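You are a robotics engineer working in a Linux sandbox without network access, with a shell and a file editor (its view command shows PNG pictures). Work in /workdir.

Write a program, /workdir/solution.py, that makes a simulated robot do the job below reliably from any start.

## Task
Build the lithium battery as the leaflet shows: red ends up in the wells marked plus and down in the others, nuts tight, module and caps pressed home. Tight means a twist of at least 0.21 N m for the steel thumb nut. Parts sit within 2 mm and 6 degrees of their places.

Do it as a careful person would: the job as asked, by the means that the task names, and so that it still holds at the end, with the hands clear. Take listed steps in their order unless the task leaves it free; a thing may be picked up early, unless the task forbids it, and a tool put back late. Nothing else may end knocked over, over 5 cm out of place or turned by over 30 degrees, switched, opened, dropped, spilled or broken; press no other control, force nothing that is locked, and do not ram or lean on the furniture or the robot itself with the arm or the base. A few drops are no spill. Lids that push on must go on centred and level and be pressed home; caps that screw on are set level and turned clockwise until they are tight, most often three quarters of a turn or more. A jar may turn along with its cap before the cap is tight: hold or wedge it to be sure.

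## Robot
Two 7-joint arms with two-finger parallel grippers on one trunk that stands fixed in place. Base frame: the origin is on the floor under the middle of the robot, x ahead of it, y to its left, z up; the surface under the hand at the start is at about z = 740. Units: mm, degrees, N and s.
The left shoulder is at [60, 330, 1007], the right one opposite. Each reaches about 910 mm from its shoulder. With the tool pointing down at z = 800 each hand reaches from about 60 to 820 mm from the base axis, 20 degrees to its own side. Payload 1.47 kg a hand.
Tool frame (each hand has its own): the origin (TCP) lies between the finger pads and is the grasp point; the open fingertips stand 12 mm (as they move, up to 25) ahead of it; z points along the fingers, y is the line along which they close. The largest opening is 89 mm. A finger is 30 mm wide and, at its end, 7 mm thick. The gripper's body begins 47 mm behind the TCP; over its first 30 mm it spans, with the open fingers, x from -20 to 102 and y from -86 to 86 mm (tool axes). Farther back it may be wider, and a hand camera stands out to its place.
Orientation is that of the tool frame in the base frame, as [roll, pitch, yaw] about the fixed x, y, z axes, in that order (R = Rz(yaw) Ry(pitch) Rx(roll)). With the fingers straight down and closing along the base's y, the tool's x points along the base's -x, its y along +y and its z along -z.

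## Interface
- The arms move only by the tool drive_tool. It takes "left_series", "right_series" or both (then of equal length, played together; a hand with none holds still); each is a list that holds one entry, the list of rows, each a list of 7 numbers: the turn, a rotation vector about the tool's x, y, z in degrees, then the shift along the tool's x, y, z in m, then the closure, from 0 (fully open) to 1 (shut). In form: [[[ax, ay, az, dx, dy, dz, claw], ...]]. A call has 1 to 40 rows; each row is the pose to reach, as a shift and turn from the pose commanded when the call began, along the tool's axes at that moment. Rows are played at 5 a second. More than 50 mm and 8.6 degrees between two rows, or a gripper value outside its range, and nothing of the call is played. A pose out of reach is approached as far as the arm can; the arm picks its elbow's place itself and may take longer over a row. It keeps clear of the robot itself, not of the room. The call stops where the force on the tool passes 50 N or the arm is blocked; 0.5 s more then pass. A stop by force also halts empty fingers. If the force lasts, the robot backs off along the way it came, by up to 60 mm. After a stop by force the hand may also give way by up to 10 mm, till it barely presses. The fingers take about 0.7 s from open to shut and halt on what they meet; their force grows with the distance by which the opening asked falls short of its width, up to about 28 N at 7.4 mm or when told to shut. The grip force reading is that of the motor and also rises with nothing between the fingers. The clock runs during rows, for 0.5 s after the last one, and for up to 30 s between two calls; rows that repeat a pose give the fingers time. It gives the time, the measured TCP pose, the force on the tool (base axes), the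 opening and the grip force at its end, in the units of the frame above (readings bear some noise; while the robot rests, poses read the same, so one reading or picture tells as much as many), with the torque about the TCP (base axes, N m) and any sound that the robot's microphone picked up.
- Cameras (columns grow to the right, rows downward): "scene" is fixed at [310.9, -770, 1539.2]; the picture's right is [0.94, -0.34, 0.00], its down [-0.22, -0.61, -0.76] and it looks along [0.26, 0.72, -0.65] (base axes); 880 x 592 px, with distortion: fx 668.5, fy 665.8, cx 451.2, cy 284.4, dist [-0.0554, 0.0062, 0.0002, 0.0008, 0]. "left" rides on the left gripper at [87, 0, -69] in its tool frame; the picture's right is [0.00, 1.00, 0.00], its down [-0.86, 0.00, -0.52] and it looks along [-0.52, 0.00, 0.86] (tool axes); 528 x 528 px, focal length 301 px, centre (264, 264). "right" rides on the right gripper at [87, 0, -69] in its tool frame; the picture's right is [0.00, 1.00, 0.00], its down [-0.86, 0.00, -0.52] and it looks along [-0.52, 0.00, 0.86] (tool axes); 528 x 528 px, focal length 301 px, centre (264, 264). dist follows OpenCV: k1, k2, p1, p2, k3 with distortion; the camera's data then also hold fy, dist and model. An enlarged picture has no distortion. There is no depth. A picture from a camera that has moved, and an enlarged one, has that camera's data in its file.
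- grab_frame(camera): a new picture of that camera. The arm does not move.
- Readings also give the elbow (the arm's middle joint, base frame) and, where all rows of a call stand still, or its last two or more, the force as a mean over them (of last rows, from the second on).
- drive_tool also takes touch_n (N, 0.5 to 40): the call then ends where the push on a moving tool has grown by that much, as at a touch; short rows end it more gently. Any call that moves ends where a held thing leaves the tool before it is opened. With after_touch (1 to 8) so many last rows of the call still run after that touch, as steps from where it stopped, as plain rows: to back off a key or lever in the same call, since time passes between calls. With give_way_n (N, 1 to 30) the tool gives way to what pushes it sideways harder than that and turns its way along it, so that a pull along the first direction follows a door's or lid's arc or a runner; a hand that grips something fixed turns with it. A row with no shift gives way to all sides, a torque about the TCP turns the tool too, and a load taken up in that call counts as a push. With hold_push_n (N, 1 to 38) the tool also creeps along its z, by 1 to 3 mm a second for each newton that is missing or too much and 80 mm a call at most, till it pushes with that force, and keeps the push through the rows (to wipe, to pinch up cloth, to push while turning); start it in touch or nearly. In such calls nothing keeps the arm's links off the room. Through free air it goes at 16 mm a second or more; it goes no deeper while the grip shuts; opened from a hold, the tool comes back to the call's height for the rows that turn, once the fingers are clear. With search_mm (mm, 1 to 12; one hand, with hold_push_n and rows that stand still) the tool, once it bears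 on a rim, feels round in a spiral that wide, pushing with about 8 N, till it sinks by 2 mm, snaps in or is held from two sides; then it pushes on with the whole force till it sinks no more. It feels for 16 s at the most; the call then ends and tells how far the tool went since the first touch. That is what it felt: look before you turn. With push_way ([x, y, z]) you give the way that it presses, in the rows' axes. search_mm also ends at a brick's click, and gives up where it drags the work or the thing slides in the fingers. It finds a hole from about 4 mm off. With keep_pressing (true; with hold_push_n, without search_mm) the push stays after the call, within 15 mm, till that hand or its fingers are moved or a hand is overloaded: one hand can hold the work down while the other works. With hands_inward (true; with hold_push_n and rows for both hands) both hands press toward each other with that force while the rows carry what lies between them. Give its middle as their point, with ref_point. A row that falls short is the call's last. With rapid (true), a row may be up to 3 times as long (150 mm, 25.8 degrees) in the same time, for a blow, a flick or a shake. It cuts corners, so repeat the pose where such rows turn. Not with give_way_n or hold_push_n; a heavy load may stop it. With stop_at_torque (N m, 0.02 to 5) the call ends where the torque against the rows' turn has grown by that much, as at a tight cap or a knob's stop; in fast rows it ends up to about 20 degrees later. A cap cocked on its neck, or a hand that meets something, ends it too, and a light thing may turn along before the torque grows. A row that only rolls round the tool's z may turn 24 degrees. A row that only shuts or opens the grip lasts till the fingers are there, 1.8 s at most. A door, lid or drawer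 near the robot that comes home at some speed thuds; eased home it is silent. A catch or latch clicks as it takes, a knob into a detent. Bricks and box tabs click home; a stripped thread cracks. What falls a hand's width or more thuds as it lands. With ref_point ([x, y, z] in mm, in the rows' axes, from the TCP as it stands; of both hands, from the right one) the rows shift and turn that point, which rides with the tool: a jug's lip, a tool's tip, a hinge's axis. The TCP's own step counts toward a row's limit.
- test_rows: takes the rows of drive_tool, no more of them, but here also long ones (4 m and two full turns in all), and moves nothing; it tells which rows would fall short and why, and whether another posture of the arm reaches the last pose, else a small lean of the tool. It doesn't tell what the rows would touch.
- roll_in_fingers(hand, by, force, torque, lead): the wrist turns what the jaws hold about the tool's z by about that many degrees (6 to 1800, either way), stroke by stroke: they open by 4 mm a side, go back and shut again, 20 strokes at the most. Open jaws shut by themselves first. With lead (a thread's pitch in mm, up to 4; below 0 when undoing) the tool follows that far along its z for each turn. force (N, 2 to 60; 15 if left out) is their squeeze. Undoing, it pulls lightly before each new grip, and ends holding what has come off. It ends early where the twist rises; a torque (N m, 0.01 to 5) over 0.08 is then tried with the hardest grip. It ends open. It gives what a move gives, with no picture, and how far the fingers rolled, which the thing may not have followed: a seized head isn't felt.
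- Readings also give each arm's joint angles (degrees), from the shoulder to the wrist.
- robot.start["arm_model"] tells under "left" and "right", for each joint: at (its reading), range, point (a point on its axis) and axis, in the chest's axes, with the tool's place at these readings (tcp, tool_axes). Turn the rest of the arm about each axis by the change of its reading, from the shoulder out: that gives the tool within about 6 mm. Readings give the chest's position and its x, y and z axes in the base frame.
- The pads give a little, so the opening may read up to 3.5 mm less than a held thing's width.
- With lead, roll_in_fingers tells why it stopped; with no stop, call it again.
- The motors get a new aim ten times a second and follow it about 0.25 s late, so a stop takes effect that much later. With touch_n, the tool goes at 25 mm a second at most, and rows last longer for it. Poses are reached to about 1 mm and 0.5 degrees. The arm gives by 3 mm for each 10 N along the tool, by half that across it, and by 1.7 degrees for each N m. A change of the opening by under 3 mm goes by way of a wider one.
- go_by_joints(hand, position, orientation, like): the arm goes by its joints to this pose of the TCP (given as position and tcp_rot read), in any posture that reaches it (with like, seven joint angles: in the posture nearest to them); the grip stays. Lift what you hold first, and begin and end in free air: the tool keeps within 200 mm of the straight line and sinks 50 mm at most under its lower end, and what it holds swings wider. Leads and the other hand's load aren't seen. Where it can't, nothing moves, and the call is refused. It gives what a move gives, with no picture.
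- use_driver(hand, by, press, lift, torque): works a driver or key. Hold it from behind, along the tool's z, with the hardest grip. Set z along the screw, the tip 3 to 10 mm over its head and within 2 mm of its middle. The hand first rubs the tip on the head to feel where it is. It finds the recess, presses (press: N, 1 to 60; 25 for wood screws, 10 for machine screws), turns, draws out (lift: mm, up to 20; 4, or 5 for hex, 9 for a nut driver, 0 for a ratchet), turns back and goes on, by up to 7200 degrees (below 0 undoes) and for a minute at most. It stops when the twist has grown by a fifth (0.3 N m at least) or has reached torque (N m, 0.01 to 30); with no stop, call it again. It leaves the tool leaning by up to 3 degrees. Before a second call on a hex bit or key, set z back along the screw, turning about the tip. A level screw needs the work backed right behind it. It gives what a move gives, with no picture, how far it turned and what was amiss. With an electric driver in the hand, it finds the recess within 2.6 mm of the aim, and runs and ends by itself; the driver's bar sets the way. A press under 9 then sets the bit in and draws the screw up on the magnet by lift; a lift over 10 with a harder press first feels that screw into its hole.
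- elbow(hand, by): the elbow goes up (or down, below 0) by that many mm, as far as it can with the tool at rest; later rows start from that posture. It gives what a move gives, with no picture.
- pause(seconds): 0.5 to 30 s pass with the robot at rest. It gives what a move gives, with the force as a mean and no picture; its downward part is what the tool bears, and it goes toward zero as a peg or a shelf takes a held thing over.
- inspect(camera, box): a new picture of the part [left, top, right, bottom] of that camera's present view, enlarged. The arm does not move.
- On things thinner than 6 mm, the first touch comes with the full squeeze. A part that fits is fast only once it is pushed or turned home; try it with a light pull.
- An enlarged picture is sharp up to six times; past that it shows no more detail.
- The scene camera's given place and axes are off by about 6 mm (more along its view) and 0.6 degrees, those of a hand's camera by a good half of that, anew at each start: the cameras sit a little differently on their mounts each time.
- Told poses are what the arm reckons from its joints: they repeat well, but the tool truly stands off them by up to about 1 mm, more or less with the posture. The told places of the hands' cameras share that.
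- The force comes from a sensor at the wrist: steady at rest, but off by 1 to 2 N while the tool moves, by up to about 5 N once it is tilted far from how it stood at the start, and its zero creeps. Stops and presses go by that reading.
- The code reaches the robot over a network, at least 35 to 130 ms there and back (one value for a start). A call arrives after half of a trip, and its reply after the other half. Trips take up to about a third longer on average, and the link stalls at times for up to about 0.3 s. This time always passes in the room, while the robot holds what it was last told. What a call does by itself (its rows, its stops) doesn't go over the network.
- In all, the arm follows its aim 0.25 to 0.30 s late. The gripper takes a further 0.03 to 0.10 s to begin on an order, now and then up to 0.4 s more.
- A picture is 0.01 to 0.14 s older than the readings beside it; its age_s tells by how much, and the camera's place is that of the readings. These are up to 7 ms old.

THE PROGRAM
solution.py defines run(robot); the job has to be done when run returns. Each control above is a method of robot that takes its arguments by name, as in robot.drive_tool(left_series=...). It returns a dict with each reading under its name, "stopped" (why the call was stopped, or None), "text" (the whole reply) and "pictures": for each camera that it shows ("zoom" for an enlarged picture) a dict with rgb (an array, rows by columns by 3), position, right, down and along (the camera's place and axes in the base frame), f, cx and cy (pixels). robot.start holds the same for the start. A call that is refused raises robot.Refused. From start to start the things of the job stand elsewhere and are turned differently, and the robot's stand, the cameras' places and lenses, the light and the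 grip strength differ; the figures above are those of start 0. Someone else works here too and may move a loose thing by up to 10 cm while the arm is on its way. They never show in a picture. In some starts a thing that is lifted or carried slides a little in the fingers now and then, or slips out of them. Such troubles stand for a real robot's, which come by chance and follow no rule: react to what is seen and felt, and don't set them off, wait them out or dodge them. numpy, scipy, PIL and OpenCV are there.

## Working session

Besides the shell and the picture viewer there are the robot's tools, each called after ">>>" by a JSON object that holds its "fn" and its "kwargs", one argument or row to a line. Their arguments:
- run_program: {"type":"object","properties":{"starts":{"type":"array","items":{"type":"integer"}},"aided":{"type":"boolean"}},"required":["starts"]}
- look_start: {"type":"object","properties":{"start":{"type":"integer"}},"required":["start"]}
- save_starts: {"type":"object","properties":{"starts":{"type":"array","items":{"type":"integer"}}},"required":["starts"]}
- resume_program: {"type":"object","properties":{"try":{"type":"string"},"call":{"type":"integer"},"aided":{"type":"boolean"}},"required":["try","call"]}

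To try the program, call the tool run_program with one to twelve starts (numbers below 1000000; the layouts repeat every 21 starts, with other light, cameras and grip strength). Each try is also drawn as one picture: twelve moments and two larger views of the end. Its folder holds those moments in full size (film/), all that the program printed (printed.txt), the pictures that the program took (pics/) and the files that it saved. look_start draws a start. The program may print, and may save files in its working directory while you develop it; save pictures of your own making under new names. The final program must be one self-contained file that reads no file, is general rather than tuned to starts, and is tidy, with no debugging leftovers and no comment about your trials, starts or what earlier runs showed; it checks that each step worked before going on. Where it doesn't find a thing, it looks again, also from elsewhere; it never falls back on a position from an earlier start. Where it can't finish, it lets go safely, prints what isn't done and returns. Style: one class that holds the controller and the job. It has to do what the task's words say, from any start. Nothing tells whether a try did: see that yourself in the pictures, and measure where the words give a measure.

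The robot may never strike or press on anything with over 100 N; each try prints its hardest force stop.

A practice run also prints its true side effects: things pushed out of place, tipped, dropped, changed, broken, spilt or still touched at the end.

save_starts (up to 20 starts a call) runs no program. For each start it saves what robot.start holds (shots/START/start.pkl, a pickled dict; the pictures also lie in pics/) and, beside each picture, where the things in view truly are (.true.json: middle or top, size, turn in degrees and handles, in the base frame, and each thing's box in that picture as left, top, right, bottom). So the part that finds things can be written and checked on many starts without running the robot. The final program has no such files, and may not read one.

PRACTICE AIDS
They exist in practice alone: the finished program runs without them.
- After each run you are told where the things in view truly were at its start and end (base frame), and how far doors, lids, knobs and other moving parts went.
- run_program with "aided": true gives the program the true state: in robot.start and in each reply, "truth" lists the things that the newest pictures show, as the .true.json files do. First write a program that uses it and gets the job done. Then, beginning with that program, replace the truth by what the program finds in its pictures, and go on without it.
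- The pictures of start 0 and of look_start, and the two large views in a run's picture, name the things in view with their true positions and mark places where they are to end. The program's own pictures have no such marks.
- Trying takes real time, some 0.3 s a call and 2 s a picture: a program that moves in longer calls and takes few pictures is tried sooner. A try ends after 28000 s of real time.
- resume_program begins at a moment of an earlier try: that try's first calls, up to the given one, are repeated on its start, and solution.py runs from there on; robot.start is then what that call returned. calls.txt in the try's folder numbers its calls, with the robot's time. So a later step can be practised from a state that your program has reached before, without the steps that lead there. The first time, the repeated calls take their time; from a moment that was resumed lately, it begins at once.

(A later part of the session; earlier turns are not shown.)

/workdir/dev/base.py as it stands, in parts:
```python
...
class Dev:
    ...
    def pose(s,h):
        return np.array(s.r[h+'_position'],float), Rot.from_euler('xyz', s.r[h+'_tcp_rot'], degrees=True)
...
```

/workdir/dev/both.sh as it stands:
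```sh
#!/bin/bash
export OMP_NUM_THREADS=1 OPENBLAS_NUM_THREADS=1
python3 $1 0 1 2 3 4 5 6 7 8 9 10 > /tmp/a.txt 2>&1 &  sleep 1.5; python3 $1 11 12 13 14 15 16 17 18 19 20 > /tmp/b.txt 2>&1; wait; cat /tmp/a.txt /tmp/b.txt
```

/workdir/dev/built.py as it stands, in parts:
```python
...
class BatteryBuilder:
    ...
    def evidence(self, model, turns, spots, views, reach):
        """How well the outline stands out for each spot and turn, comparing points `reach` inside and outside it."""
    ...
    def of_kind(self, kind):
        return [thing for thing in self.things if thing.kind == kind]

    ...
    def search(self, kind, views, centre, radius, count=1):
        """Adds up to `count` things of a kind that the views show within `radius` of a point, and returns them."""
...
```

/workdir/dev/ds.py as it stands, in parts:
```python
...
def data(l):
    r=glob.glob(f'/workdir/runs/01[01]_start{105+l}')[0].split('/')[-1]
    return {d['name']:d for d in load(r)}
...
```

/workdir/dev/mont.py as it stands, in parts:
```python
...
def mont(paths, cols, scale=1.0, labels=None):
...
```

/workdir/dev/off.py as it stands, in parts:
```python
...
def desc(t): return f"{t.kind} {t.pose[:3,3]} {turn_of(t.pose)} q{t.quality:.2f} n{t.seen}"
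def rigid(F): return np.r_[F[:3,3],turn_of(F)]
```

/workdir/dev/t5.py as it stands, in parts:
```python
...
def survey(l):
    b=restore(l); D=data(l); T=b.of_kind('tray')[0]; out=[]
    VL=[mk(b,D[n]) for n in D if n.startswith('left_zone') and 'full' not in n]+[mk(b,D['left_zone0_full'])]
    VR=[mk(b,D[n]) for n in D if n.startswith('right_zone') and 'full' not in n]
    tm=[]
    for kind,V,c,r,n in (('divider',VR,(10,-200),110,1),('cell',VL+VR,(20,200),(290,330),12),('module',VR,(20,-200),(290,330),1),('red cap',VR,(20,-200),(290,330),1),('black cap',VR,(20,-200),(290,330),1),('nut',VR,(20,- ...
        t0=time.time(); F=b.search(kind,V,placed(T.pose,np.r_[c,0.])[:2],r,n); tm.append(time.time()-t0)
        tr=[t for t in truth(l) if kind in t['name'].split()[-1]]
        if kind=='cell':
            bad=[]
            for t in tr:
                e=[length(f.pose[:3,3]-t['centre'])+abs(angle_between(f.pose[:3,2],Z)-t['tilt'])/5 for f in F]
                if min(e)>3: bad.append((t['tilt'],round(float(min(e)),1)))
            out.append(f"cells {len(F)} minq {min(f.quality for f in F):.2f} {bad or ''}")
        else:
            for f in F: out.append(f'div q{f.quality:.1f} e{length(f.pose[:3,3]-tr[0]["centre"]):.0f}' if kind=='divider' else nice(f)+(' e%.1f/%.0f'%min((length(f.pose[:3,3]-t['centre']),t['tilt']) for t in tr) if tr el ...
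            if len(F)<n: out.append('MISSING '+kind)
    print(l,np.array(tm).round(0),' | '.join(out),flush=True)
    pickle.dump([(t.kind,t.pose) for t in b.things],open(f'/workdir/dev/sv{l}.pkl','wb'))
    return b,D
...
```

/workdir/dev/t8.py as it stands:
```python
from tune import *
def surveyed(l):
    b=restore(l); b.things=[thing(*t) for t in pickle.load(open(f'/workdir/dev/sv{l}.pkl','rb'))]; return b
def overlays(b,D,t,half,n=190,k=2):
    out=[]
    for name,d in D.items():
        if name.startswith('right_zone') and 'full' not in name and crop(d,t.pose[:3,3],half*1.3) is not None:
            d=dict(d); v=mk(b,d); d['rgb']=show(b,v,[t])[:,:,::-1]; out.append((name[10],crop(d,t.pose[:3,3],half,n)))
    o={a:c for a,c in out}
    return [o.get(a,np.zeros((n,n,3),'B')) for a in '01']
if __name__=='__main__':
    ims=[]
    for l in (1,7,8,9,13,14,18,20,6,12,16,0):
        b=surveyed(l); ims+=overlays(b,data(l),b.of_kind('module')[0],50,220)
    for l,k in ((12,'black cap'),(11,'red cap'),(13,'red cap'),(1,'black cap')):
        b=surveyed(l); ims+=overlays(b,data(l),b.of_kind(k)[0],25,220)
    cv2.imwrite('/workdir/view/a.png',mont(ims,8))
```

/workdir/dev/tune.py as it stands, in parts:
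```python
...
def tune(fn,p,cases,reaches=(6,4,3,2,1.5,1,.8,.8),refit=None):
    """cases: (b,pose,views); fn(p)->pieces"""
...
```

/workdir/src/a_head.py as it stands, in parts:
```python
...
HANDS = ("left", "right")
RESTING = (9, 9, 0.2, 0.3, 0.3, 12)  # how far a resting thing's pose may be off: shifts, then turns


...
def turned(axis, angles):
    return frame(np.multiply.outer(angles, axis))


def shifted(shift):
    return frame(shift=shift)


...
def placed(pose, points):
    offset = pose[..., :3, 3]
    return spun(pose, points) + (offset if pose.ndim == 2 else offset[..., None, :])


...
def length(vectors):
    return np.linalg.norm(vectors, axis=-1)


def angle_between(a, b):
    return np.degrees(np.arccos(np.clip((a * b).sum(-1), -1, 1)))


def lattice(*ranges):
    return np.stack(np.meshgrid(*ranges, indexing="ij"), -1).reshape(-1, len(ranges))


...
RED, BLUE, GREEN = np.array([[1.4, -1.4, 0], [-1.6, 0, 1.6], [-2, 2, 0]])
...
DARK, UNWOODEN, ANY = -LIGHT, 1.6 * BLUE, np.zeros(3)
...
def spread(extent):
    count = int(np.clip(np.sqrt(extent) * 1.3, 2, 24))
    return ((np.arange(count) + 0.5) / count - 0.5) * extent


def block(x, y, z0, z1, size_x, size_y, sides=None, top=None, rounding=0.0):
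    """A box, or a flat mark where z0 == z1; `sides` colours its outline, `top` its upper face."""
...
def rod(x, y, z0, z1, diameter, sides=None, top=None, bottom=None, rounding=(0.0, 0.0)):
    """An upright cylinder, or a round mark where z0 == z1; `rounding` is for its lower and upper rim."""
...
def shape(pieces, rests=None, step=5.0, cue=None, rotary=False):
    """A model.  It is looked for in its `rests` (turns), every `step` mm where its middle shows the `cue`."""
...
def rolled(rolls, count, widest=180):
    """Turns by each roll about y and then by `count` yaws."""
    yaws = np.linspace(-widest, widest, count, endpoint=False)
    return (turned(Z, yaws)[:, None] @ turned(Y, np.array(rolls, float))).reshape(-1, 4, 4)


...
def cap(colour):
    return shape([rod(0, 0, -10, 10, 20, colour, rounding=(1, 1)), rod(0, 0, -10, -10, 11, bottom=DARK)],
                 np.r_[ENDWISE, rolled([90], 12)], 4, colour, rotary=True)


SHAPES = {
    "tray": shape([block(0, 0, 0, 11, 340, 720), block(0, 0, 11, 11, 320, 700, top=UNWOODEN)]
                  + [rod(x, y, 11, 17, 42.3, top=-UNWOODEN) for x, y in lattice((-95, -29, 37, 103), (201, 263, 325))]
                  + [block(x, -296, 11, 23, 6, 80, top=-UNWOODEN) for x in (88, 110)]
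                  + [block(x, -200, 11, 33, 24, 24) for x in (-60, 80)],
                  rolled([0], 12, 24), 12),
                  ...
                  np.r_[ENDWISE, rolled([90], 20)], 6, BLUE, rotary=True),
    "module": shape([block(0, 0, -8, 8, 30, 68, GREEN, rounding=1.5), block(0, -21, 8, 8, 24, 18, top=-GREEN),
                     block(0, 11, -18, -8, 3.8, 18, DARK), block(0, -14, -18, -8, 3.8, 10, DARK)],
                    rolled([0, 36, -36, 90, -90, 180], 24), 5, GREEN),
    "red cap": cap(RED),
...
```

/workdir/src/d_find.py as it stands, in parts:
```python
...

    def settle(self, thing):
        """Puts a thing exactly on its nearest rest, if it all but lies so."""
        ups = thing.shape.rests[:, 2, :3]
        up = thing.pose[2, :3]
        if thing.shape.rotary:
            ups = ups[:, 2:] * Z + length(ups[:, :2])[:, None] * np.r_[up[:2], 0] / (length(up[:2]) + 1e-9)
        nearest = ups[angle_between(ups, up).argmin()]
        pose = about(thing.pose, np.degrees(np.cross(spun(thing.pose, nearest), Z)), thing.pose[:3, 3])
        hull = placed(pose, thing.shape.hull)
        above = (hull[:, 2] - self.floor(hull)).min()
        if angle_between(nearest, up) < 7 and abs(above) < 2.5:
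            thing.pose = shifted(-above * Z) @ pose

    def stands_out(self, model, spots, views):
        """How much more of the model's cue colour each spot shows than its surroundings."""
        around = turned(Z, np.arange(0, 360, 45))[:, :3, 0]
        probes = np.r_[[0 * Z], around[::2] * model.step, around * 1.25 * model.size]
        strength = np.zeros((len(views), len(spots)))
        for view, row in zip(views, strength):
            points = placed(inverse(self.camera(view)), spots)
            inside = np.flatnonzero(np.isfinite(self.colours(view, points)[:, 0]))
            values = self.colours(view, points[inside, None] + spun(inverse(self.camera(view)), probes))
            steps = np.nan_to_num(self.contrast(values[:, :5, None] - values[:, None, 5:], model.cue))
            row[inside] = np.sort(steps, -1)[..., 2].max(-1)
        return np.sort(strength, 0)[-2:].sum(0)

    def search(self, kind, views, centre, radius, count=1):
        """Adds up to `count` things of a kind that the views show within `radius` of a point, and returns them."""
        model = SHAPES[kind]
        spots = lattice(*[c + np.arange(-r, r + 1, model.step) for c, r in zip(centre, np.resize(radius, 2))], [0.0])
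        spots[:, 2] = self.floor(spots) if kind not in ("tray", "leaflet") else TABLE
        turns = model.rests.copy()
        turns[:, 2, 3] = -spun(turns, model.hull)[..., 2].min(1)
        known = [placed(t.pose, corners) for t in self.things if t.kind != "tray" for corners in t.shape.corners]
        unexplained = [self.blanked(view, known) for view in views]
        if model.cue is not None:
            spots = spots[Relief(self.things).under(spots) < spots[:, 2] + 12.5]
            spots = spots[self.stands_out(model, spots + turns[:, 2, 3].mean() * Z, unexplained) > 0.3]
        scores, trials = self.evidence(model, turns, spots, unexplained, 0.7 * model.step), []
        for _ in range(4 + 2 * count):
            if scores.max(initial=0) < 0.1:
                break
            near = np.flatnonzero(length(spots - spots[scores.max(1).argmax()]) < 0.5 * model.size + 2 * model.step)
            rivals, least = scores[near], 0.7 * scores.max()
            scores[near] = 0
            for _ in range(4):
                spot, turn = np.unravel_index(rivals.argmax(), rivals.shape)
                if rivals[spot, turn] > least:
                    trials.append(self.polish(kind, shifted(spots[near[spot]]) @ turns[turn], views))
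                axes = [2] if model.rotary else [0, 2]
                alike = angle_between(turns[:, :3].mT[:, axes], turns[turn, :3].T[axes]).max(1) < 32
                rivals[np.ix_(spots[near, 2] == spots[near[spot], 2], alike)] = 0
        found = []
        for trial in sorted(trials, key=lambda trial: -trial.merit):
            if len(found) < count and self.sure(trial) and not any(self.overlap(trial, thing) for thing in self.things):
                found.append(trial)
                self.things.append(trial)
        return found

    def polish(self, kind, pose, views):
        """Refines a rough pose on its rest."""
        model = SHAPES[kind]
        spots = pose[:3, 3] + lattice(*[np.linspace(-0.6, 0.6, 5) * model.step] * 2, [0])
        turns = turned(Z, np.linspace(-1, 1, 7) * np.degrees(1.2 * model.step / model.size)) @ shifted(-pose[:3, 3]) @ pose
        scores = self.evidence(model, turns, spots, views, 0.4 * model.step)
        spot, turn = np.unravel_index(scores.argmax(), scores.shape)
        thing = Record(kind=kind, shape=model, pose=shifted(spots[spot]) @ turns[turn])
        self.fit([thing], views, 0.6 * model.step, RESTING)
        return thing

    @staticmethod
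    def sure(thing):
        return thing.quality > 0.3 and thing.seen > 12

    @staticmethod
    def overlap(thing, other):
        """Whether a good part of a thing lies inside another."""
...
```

View /workdir/view/a.png

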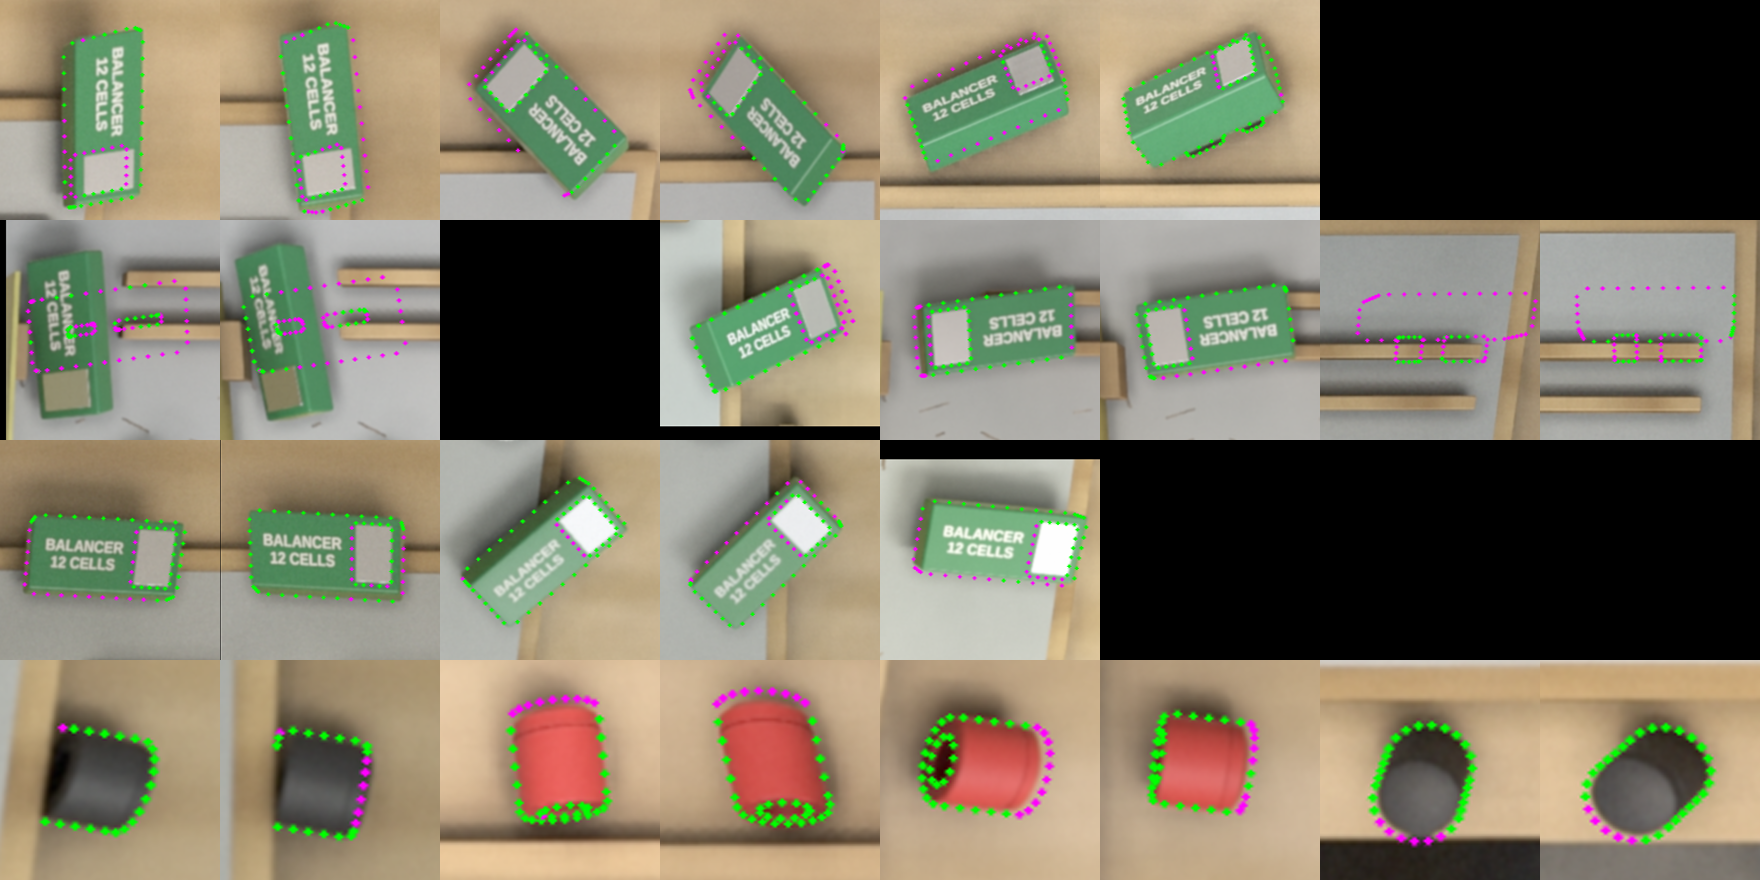

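```bash
cd /workdir && python3 - <<'E'
s=open('src/a_head.py').read()
s=s.replace("count = int(np.clip(np.sqrt(extent) * 1.3, 2, 24))","count = int(np.clip(0.75 * extent ** 0.7, 1, 26))")
open('src/a_head.py','w').write(s)
E
cat > dev/t6.py <<'E'
from t8 import *
def cases(kind,ls):
    out=[]
    for l in ls:
        b=surveyed(l); D=data(l); t=b.of_kind(kind)[0]; b.things.remove(t)
        V=[mk(b,d) for n,d in D.items() if n.startswith('right') and 'full' not in n]
        out.append((b,t.pose,V))
    return out
f=lambda p:[block(0,0,-8,8,p[0],p[1],GREEN,rounding=p[2]),block(0,p[3],8,8,p[4],p[5],top=-GREEN)]
tune(f,[30,68,1.5,-23,24,15],cases('module',(0,2,4,5,6,10,11,12,15,16,19)),reaches=(2,2,1.5,1,.8),refit=(3,3,3,5,5,5))
f=lambda p:[rod(0,0,-10,p[0],p[1],RED,rounding=(p[2],p[3]))]
tune(f,[10,20,1,2.5],cases('red cap',(0,1,2,3,4,5,6,7,11,13,18,19)),reaches=(2,2,1.5,1,.8),refit=(3,3,.01,.01,.01,5))
f=lambda p:[rod(0,0,-10,-10,p[0],bottom=DARK)]
tune(f,[11],cases('red cap',(0,13)),reaches=(2,2,1.5,1,.8),refit=(3,3,.01,.01,.01,5))
E
python3 dev/t6.py
```

```text
[ 29.34  67.4    1.09 -22.05  22.34  16.33] median|r| 0.16 n 1917 strength 0.98
[ 9.35 19.67  1.41  2.75] median|r| 0.13 n 705 strength 1.00
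[10.51] median|r| 0.25 n 40 strength 1.00
```

```bash
cd /workdir && python3 - <<'E'
s=open('src/a_head.py').read()
s=s.replace("block(0, 0, -8, 8, 30, 68, GREEN, rounding=1.5), block(0, -21, 8, 8, 24, 18, top=-GREEN)","block(0, 0, -8, 8, 29.6, 67.6, GREEN, rounding=1.2), block(0, -22, 8, 8, 22.2, 16.2, top=-GREEN)")
s=s.replace("rod(0, 0, -10, 10, 20, colour, rounding=(1, 1)), rod(0, 0, -10, -10, 11, bottom=DARK)","rod(0, 0, -10, 9.6, 19.7, colour, rounding=(1.3, 3)), rod(0, 0, -10, -10, 10.5, bottom=DARK)")
s=s.replace('''RESTING = (9, 9, 0.2, 0.3, 0.3, 12)  # how far a resting thing's pose may be off: shifts, then turns
''','''# How far a pose may be off, as shifts and turns: of a thing that rests on the floor, and of any other.
RESTING, LOOSE = (9, 9, 0.1, 0.1, 0.1, 12), (9, 9, 6, 12, 12, 12)
''')
open('src/a_head.py','w').write(s)
s=open('src/d_find.py').read()
a=s.index('    def settle('); b=s.index('    def stands_out(')
s=s[:a]+s[b:]
a=s.index('        scores, trials = '); b=s.index('    @staticmethod\n    def sure')
s=s[:a]+'''        scores, trials = self.evidence(model, turns, spots, unexplained, 0.7 * model.step), []
        while len(trials) < 3 + 2 * count and scores.max(initial=0) > 0.1:
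            near = np.flatnonzero(length(spots - spots[scores.max(1).argmax()]) < 0.5 * model.size + 2 * model.step)
            local, least, rivals = scores[near], 0.6 * scores.max(), []
            scores[near] = 0
            while len(rivals) < model.rivals and local.max() > least:
                spot, turn = np.unravel_index(local.argmax(), local.shape)
                rivals.append(self.polish(kind, shifted(spots[near[spot]]) @ turns[turn], views))
                axes = [2] if model.rotary else [0, 2]
                alike = angle_between(turns[:, :3].mT[:, axes], turns[turn, :3].T[axes]).max(1) < 32
                local[np.ix_(spots[near, 2] == spots[near[spot], 2], alike)] = 0
            trials.append(max(rivals, key=lambda thing: thing.merit))
        found = []
        for trial in sorted(trials, key=lambda trial: -trial.quality * trial.seen / (trial.seen + 20)):
            if len(found) < count and self.sure(trial) and not any(self.overlap(trial, thing) for thing in self.things):
                found.append(trial)
                self.things.append(trial)
        return found

    def polish(self, kind, pose, views):
        """Refines a rough pose on its rest, or off it where that fits clearly better."""
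        model = SHAPES[kind]
        spots = pose[:3, 3] + lattice(*[np.linspace(-0.6, 0.6, 5) * model.step] * 2, [0])
        turns = turned(Z, np.linspace(-1, 1, 7) * np.degrees(1.2 * model.step / model.size)) @ shifted(-pose[:3, 3]) @ pose
        scores = self.evidence(model, turns, spots, views, 0.4 * model.step)
        spot, turn = np.unravel_index(scores.argmax(), scores.shape)
        thing = Record(kind=kind, shape=model, pose=shifted(spots[spot]) @ turns[turn])
        self.fit([thing], views, 0.6 * model.step, RESTING)
        if model.size < 100 and 0.25 < thing.quality < 0.85:
            leaning = Record(**vars(thing))
            self.fit([leaning], views, model.step, LOOSE)
            if leaning.quality > max(thing.quality + 0.12, 0.6):
                return leaning
        return thing

'''+s[b:]
s=s.replace('''        known = [placed(t.pose, corners) for t in self.things if t.kind != "tray" for corners in t.shape.corners]
''','''        known = [placed(t.pose, corners) for t in self.things for corners in t.shape.corners[13 * (t.kind == "tray"):]]
''')
s=s.replace("len(rivals) < model.rivals","len(rivals) < (6 if count < 3 and model.size < 100 else 3)")
open('src/d_find.py','w').write(s)
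s=open('dev/t5.py').read()
s=s.replace("if min(e)>3:","if min(e)>4:").replace("VL=[mk(b,D[n]) for n in D if n.startswith('left_zone') and 'full' not in n]+[mk(b,D['left_zone0_full'])]","VL=[mk(b,D[n]) for n in D if n.startswith('left_zone')]")
s=s.replace("if n.startswith('right_zone') and 'full' not in n]","if n.startswith('right_zone') and n!='right_zone1_full']")
s=s.replace("f'div q{f.quality:.1f} e{length(f.pose[:3,3]-tr[0][\"centre\"]):.0f}'","f'd{f.quality:.1f}'")
open('dev/t5.py','w').write(s)
E
dev/both.sh dev/t5.py
```

```text
0 [5. 5. 2. 0. 2. 5.] d0.9 | cells 12 minq 0.71  | mod(318,-262,16) t36 q0.8 | red(721,-171,10) t180 q1.0 | bla(533,-311,21) t0 q1.0 | nut(735,-381,11) t180 q0.9 e0.9/180 | nut(702,-282,11) t0 q0.9 e0.9/0
1 [5. 6. 2. 0. 1. 5.] d0.9 | cells 12 minq 0.65  | mod(668,-383,29) t0 q0.9 | red(460,-354,21) t0 q1.0 | bla(321,-95,10) t0 q1.0 | nut(405,-326,22) t0 q0.9 e1.0/0 | nut(650,-281,22) t0 q0.8 e1.2/0
2 [4. 7. 2. 0. 2. 5.] d1.0 | cells 12 minq 0.71  | mod(653,-272,18) t0 q1.0 | red(447,-383,21) t0 q1.0 | bla(625,-200,21) t0 q0.9 | nut(612,-467,11) t0 q0.9 e0.5/0 | nut(420,-461,13) t90 q0.6 e3.0/64
3 [5. 6. 2. 1. 2. 6.] d1.0 | cells 12 minq 0.71  | mod(631,-340,15) t90 q1.0 | red(554,-239,21) t0 q1.0 | bla(253,-346,21) t0 q1.0 | nut(613,-101,11) t0 q0.9 e1.2/0 | nut(370,-450,11) t180 q0.9 e0.7/180
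4 [5. 6. 2. 0. 2. 5.] d0.9 | cells 12 minq 0.70  | mod(651,-419,18) t0 q0.9 | red(455,-301,21) t0 q1.0 | bla(669,-273,21) t0 q1.0 | nut(410,-286,22) t0 q0.9 e0.3/0 | nut(760,-45,11) t0 q0.9 e0.2/0
5 [5. 7. 2. 0. 2. 5.] d0.9 | cells 12 minq 0.64  | mod(719,-123,16) t36 q1.0 e6.1/36 | red(645,-305,21) t0 q1.0 | bla(649,-255,21) t0 q1.0 | nut(465,-293,22) t0 q0.9 e1.4/0 | nut(557,-416,13) t90 q0.8 e1.0/90
6 [5. 5. 2. 0. 1. 5.] d0.9 | cells 12 minq 0.72  | mod(622,-343,29) t0 q0.8 | red(322,-469,10) t0 q1.0 | bla(432,-478,10) t0 q1.0 | nut(626,-236,22) t0 q0.9 e1.1/0 | nut(280,-237,12) t66 q0.8 e7.3/90
7 [5. 6. 2. 1. 1. 5.] d0.9 | cells 12 minq 0.79  | mod(791,-393,24) t27 q0.9 | red(509,-447,21) t0 q1.0 | bla(512,-375,21) t0 q1.0 | nut(774,-292,22) t0 q0.9 e0.9/0 | nut(672,-479,11) t0 q0.9 e0.9/0
8 [5. 6. 2. 0. 2. 6.] d0.8 | cells 12 minq 0.69  | mod(610,-179,16) t36 q0.8 | red(332,-324,21) t0 q1.0 | bla(246,-341,21) t0 q1.0 | nut(263,-262,22) t0 q0.9 e0.3/0 | nut(405,-457,11) t0 q0.9 e0.5/0
9 [5. 6. 2. 0. 2. 5.] d0.9 | cells 12 minq 0.72 [(90, 6.6)] | mod(540,-318,30) t2 q0.9 | red(427,-353,21) t0 q1.0 | bla(671,-307,21) t0 q1.0 | nut(689,-235,11) t0 q0.9 e2.2/0 | nut(382,-411,11) t0 q0.9 e2.1/0
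10 [5. 5. 1. 1. 1. 5.] d0.9 | cells 12 minq 0.80  | mod(712,-377,16) t36 q1.0 | red(536,-339,21) t0 q1.0 | bla(486,-466,10) t0 q1.0 | nut(370,-289,22) t0 q0.9 e1.4/0 | nut(414,-441,22) t0 q0.9 e1.1/0
11 [5. 5. 2. 1. 1. 5.] d0.9 | cells 12 minq 0.76  | mod(598,-280,27) t36 q1.0 | red(695,-173,10) t90 q0.9 | bla(341,-273,21) t180 q0.8 | nut(369,-363,22) t0 q0.9 e0.5/0 | nut(469,-461,11) t0 q0.9 e0.4/0
12 [4. 8. 1. 1. 1. 5.] d0.9 | cells 12 minq 0.68  | mod(431,-385,29) t0 q0.8 | red(374,-302,21) t0 q1.0 | bla(612,-409,10) t90 q0.8 | nut(498,-361,22) t0 q0.9 e1.8/0 | nut(651,-303,22) t0 q0.8 e1.7/0
13 [5. 6. 3. 1. 2. 6.] d0.9 | cells 12 minq 0.69  | mod(678,-241,27) t36 q0.4 | red(592,-374,10) t90 q1.0 | bla(808,-198,10) t0 q1.0 | nut(627,-266,22) t0 q0.9 e0.5/0 | nut(448,-316,22) t0 q0.9 e1.0/0
14 [6. 6. 2. 1. 2. 6.] d0.9 | cells 12 minq 0.69  | mod(452,-411,18) t0 q0.4 | red(576,-214,21) t0 q1.0 | bla(554,-339,21) t0 q1.0 | nut(395,-419,11) t83 q0.8 e4.0/90 | nut(592,-76,11) t78 q0.8 e2.7/70
15 [4. 5. 2. 1. 2. 5.] d0.8 | cells 12 minq 0.62 [(90, 8.3)] | mod(803,-96,18) t0 q0.9 | red(468,-343,21) t0 q1.0 | bla(663,-325,21) t0 q1.0 | nut(647,-251,22) t0 q0.9 e1.6/0 | nut(508,-390,11) t0 q0.9 e2.1/0
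16 [5. 5. 3. 1. 1. 5.] d0.9 | cells 12 minq 0.66  | mod(405,-352,29) t0 q0.9 | red(580,-110,21) t0 q1.0 | bla(383,-457,10) t0 q1.0 | nut(229,-152,11) t0 q0.9 e1.3/0 | nut(292,-416,11) t0 q0.9 e1.2/0
17 [4. 5. 2. 0. 1. 5.] d0.9 | cells 12 minq 0.66  | mod(649,-464,8) t180 q0.9 | red(738,-270,21) t0 q1.0 | bla(548,-462,10) t0 q1.0 | nut(795,-129,11) t0 q1.0 e0.6/0 | nut(496,-434,11) t0 q0.9 e1.0/0
18 [5. 6. 2. 0. 2. 5.] d0.9 | cells 12 minq 0.56  | mod(607,-249,32) t3 q0.9 | red(695,-150,10) t0 q1.0 | bla(677,-56,21) t0 q1.0 | nut(709,-191,11) t0 q0.9 e1.1/0 | nut(516,-367,13) t90 q0.8 e1.5/90
19 [5. 6. 2. 1. 2. 5.] d0.9 | cells 12 minq 0.71 [(90, 6.8)] | mod(753,-287,19) t3 q0.9 | red(741,-141,10) t0 q1.0 | bla(435,-253,21) t0 q1.0 | nut(613,-425,11) t0 q0.9 e0.8/0 | nut(700,-351,22) t0 q0.9 e1.0/0
20 [5. 6. 2. 1. 1. 6.] d0.9 | cells 12 minq 0.68  | mod(753,87,26) t18 q1.0 | red(411,-193,21) t0 q1.0 | bla(421,-242,21) t0 q1.0 | nut(422,-139,22) t0 q0.9 e1.4/0 | nut(612,-180,22) t0 q0.9 e1.4/0
```

```bash
cd /workdir && cat > dev/t7.py <<'E'
from t8 import *
ims=[]
for l in (13,14):
    b=surveyed(l); D=data(l); t=b.of_kind('module')[0]; b.things.remove(t)
    V=[mk(b,D[n]) for n in D if n.startswith('right_zone') and n!='right_zone1_full']
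    op=b.polish
    def pol(k,p,v):
        r=op(k,p,v); print(l,rigid(p),'->',desc(r),'m%.0f'%r.merit); return r
    b.polish=pol
    F=b.search('module',V,t.pose[:2,3],60); ims+=overlays(b,D,F[0],50,300)
cv2.imwrite('/workdir/view/a.png',mont(ims,4))
E
python3 dev/t7.py
```

```text
13 [ 693.49 -220.8   766.68  -23.51  -30.64  -72.37] -> module [ 695.68 -220.14  766.67] [-25.56 -29.64 -78.65] q0.95 n278 m153
13 [ 693.49 -220.8   769.      0.      0.    105.  ] -> module [ 695.74 -220.16  765.25] [ 4.6  -3.37 98.4 ] q0.69 n285 m81
13 [ 693.49 -215.8   766.68  -32.85   25.2   101.09] -> module [ 695.64 -220.18  766.67] [-30.85  26.56  94.94] q0.62 n291 m65
13 [ 703.49 -205.8   765.8   100.84   41.77 -100.84] -> module [ 704.31 -203.77  765.8 ] [ 104.38   37.54 -104.38] q0.33 n214 m-15
13 [ 693.49 -220.8   769.      0.      0.    -90.  ] -> module [ 695.66 -219.97  768.99] [  0.     0.   -82.02] q0.66 n279 m74
13 [ 693.49 -215.8   765.8    58.11   75.73  -58.11] -> module [ 694.76 -214.86  765.8 ] [ 64.48  72.24 -64.47] q0.44 n311 m14
13 [ 723.49 -235.8   765.8   119.27   15.7  -119.27] -> module [ 724.8  -235.25  765.8 ] [ 121.4    11.9  -121.39] q0.25 n327 m-48
13 [ 723.49 -230.8   766.68   46.66   12.5  -143.59] -> module [ 718.1  -235.48  766.68] [  51.06    6.9  -157.15] q0.30 n272 m-26
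13 [ 723.49 -235.8   769.     -0.     -0.   -150.  ] -> module [ 719.24 -236.07  769.  ] [   0.      0.   -162.28] q0.23 n276 m-47
13 [ 728.49 -235.8   765.8   -11.77   89.44   11.77] -> module [ 728.16 -234.68  765.8 ] [-12.77  89.34  12.78] q0.27 n267 m-35
13 [ 723.49 -215.8   766.68  -23.51  -30.64  -72.37] -> module [ 719.36 -216.62  766.68] [-25.57 -29.63 -78.69] q0.29 n289 m-33
13 [ 723.49 -235.8   759.    -23.49  178.46    0.  ] -> module [ 720.03 -235.66  759.  ] [-22.22 178.62   0.  ] q0.34 n285 m-18
13 [ 718.49 -205.8   765.8  -100.84  -41.77 -100.84] -> module [ 721.77 -203.94  765.8 ] [-100.11  -42.61 -100.11] q0.16 n268 m-65
13 [ 718.49 -205.8   765.8   -11.77   89.44   11.77] -> module [ 719.43 -209.06  765.8 ] [-7.08 89.8   7.08] q0.25 n247 m-37
13 [ 718.49 -205.8   766.68  -18.83  -32.61  -57.94] -> module [ 718.15 -209.44  766.68] [-17.04 -33.23 -52.45] q0.15 n269 m-68
13 [ 718.49 -205.8   769.      0.      0.    -60.  ] -> module [ 717.24 -210.59  769.  ] [  0.     0.   -61.82] q0.23 n274 m-46
13 [ 718.49 -205.8   759.    127.28  127.28   -0.  ] -> module [ 716.47 -208.32  759.  ] [-138.26 -115.25    0.  ] q0.26 n321 m-45
13 [ 723.49 -200.8   765.8    23.51   87.75  -23.51] -> module [ 721.89 -201.02  765.8 ] [ 22.21  88.   -22.21] q0.18 n254 m-55
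13 [ 673.49 -245.8   769.     -0.     -0.   -180.  ] -> module [ 678.25 -241.46  769.  ] [  -0.     -0.   -175.36] q0.38 n263 m-5
13 [ 668.49 -245.8   765.8  -100.84   41.77  100.84] -> module [ 665.74 -246.84  765.8 ] [-100.56   42.09  100.57] q0.17 n248 m-58
13 [ 673.49 -245.8   759.      0.    180.      0.  ] -> module [ 677.95 -241.43  759.  ] [ -7.45 179.85  -0.  ] q0.31 n266 m-24
13 [ 673.49 -245.8   769.      0.      0.      0.  ] -> module [ 678.1 -241.5  769. ] [-0.    0.    4.43] q0.27 n240 m-32
13 [ 668.49 -245.8   765.8    23.51   87.75  -23.51] -> module [ 671.81 -241.61  765.8 ] [ 15.54  89.02 -15.54] q0.21 n266 m-51
13 [ 668.49 -245.8   765.8   110.4   -29.58  110.4 ] -> module [ 668.6  -242.01  765.8 ] [112.07 -27.19 112.07] q0.20 n271 m-54
14 [ 462.2  -385.64  766.68   18.83   32.61  -57.94] -> module [ 461.48 -388.98  766.68] [ 21.2   31.67 -65.25] q0.28 n278 m-33
14 [ 442.2  -395.64  759.    173.87   46.59   -0.  ] -> module [ 445.3  -396.69  759.  ] [-175.4   -40.43    0.  ] q0.31 n290 m-27
14 [ 457.2  -405.64  754.8    58.11  -75.73   58.11] -> module [ 456.17 -404.53  754.8 ] [ 54.82 -77.37  54.82] q0.19 n216 m-45
14 [ 457.2  -410.64  754.8    23.51  -87.75   23.51] -> module [ 459.84 -410.59  754.8 ] [ 18.24 -88.65  18.24] q0.35 n204 m-11
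14 [ 442.2  -395.64  759.    -46.59  173.87    0.  ] -> module [ 444.26 -398.21  759.  ] [  45.29 -174.21    0.  ] q0.34 n292 m-17
14 [ 462.2  -395.64  765.8    69.28  -69.28   69.28] -> module [ 459.13 -397.7   765.8 ] [ 61.33 -74.01  61.33] q0.27 n260 m-34
14 [ 452.2  -410.64  758.      0.      0.     30.  ] -> module [ 452.2  -410.65  758.  ] [ 0.    0.   24.89] q0.40 n239 m-0
14 [ 452.2  -415.64  755.68   -9.42   35.16   29.  ] -> module [ 451.32 -411.47  755.68] [-6.35 35.62 19.55] q0.31 n216 m-19
14 [ 427.2  -405.64  754.8    58.11   75.73  -58.11] -> module [ 430.88 -409.1   754.8 ] [ 54.65  77.45 -54.65] q0.29 n238 m-27
14 [ 442.2  -410.64  748.    -68.88  166.3     0.  ] -> module [ 443.98 -408.48  748.  ] [-55.73 171.16  -0.  ] q0.42 n227 m4
14 [ 452.2  -415.64  758.     -0.     -0.   -150.  ] -> module [ 454.88 -416.65  758.  ] [  -0.      0.   -155.13] q0.29 n250 m-26
14 [ 452.2  -415.64  754.8    35.18  -84.92   35.18] -> module [ 451.92 -419.79  754.8 ] [ 32.55 -85.66  32.55] q0.29 n215 m-24
14 [ 422.2  -405.64  755.68   32.85  -25.2   101.09] -> module [ 423.96 -408.48  755.68] [ 35.18 -23.49 108.28] q0.25 n230 m-33
14 [ 422.2  -390.64  765.8   -80.18   61.52   80.18] -> module [ 419.72 -392.01  765.8 ] [-80.44  61.32  80.44] q0.23 n330 m-56
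14 [ 427.2  -395.64  766.68   28.19  -28.19   86.76] -> module [ 425.31 -398.67  766.68] [ 28.59 -27.96  87.99] q0.27 n269 m-34
14 [ 422.2  -390.64  765.8   -58.11  -75.73  -58.11] -> module [ 424.24 -391.33  765.8 ] [-62.72 -73.24 -62.72] q0.20 n304 m-62
14 [ 422.2  -390.64  759.    109.58  142.8    -0.  ] -> module [ 423.84 -388.43  759.  ] [-122.37 -132.01    0.  ] q0.24 n292 m-47
14 [ 422.2  -405.64  755.68   23.51   30.64  -72.37] -> module [ 422.27 -407.42  755.68] [ 23.74  30.53 -73.08] q0.15 n188 m-48
14 [ 432.2  -380.64  769.      0.      0.     45.  ] -> module [ 436.38 -383.61  769.  ] [ 0.   -0.   33.66] q0.22 n257 m-47
14 [ 432.2  -380.64  766.68   14.13  -34.11   43.48] -> module [ 436.65 -383.23  766.68] [ 12.   -34.64  36.95] q0.22 n276 m-50
14 [ 432.2  -380.64  759.    173.87   46.59   -0.  ] -> module [ 436.61 -377.72  759.  ] [175.51  39.96   0.  ] q0.16 n321 m-76
14 [ 432.2  -380.64  766.68   -9.42   35.16   29.  ] -> module [ 435.82 -384.12  766.68] [-10.37  34.98  31.91] q0.26 n249 m-35
14 [ 432.2  -380.64  765.8   100.84   41.77 -100.84] -> module [ 434.56 -382.57  765.8 ] [ 100.13   42.59 -100.13] q0.13 n287 m-78
14 [ 432.2  -380.64  759.    -46.59  173.87    0.  ] -> module [ 429.75 -383.1   759.  ] [-61.9  169.02  -0.  ] q0.16 n322 m-78
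14 [ 462.2  -440.64  754.8   127.28    0.   -127.28] -> module [ 459.08 -440.55  754.8 ] [-127.25    0.07  127.25] q0.21 n240 m-46
14 [ 457.2  -440.64  755.68   55.62    0.   -171.19] -> module [ 453.43 -436.04  755.68] [-54.88   1.22 168.89] q0.17 n228 m-53
14 [ 467.2  -435.64  754.8  -119.27  -15.7  -119.27] -> module [ 466.13 -432.42  754.8 ] [-117.31  -19.04 -117.31] q0.25 n240 m-37
14 [ 467.2  -435.64  754.8   -90.73  -52.38  -90.73] -> module [ 467.26 -433.01  754.8 ] [-90.85 -52.27 -90.85] q0.22 n280 m-50
14 [ 467.2  -440.64  758.     -0.     -0.   -150.  ] -> module [ 465.92 -439.84  758.  ] [  -0.     -0.   -154.68] q0.22 n215 m-39
14 [ 477.2  -425.64  754.8    35.18   84.92  -35.18] -> module [ 477.51 -421.12  754.8 ] [ 38.09  84.03 -38.09] q0.25 n206 m-30
```

View /workdir/view/a.png

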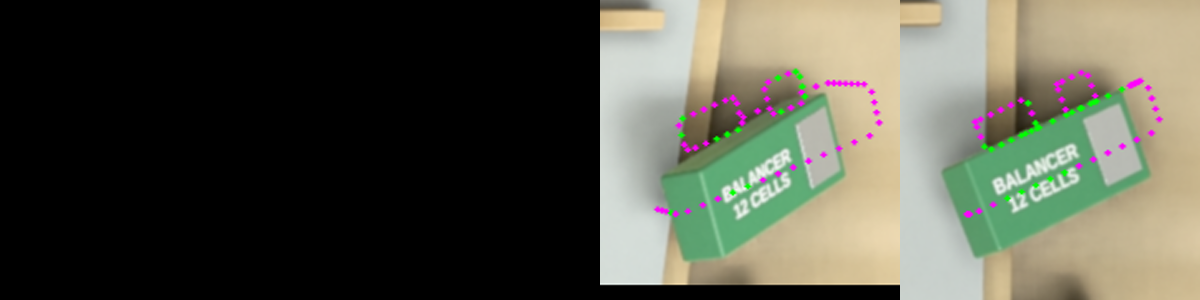

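```bash
cd /workdir && python3 - <<'E'
s=open('src/a_head.py').read()
s=s.replace('''rolled([0, 36, -36, 90, -90, 180], 24), 5, GREEN)''','''np.concatenate([rolled([0, 36, -36, 90, -90, 180], 24)]
                                   + [rolled([0], 24) @ turned(X, pitch) for pitch in (25, -25)]), 5, GREEN)''')
open('src/a_head.py','w').write(s)
E
cat > dev/t7.py <<'E'
from t8 import *
for l in (13,14,7,20):
    b=surveyed(l); D=data(l); t=b.of_kind('module')[0]; b.things=[x for x in b.things if x.kind not in ('module','nut','red cap','black cap')]
    V=[mk(b,D[n]) for n in D if n.startswith('right_zone') and n!='right_zone1_full']
    op=b.polish; L=[]
    def pol(k,p,v):
        r=op(k,p,v); L.append((rigid(p),desc(r))); return r
    b.polish=pol
    oe=b.evidence
    def ev(*a):
        r=oe(*a)
        if len(a[2])>30: print('spots',len(a[2]),'max %.2f'%r.max(),a[2][r.max(1).argmax()])
        return r
    b.evidence=ev
    F=b.search('module',V,placed(b.of_kind('tray')[0].pose,np.r_[20,-200,0.])[:2],(290,330)); print(l,desc(F[0]),len(L)); [print('    ',*x) for x in L[:3]]
E
python3 dev/t7.py
```

```text
spots 122 max 0.39 [ 695.45 -216.94  751.  ]
13 module [ 695.67 -220.14  766.67] [-25.56 -29.64 -78.65] q0.95 n278 30
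     [ 695.45 -216.94  766.68  -23.51  -30.64  -72.37] module [ 695.67 -220.14  766.67] [-25.56 -29.64 -78.65] q0.95 n278
     [ 695.45 -216.94  766.68  -32.85   25.2   101.09] module [ 695.63 -220.18  766.67] [-30.85  26.56  94.93] q0.62 n291
     [ 695.45 -216.94  766.68   28.19   28.19  -86.76] module [ 695.79 -220.14  766.54] [ 11.67  13.05 -80.76] q0.74 n277
spots 194 max 0.41 [ 451.38 -410.15  740.  ]
14 module [ 451.59 -408.84  764.03] [30.35  6.99 22.61] q0.91 n238 30
     [ 451.38 -410.15  764.34   24.42    6.54   29.52] module [ 451.59 -408.84  764.03] [30.35  6.99 22.61] q0.91 n238
     [ 451.38 -410.15  764.77   -8.73   32.57 -146.91] module [ 452.34 -410.12  764.77] [  -7.08   33.96 -153.16] q0.53 n253
     [ 456.38 -405.15  754.8    46.72  -80.93   46.72] module [ 455.75 -405.83  754.8 ] [ 48.41 -80.24  48.41] q0.31 n219
spots 183 max 0.43 [ 791.4  -394.09  740.  ]
7 module [ 791.   -392.47  763.98] [ -7.7   33.42 131.59] q0.97 n210 30
     [ 791.4  -394.09  764.34   12.15   29.34  132.37] module [ 791.   -392.47  763.98] [ -7.7   33.42 131.59] q0.97 n210
     [ 791.4  -389.09  764.77  -23.69    9.81  -44.27] module [ 791.09 -392.51  764.04] [-28.24  -7.01 -44.29] q0.64 n210
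     [ 791.4  -394.09  755.68  -42.09   17.43  129.54] module [ 790.85 -392.33  763.53] [ -4.62  31.55 131.76] q0.93 n210
spots 150 max 0.40 [750.71  86.72 740.  ]
20 module [753.07  86.73 766.46] [-14.59  13.96 -89.53] q1.00 n131 30
     [750.71  86.72 764.77 -19.61  19.61 -88.44] module [753.07  86.73 766.46] [-14.59  13.96 -89.53] q1.00 n131
     [ 755.71   91.72  755.68  -32.85  -25.2  -101.09] module [756.08  92.04 753.75] [-30.84  -9.41 -92.14] q0.71 n141
     [ 755.71   91.72  755.68   32.85   25.2  -101.09] module [757.03  93.62 755.5 ] [  8.15  29.06 -93.19] q0.72 n119
```

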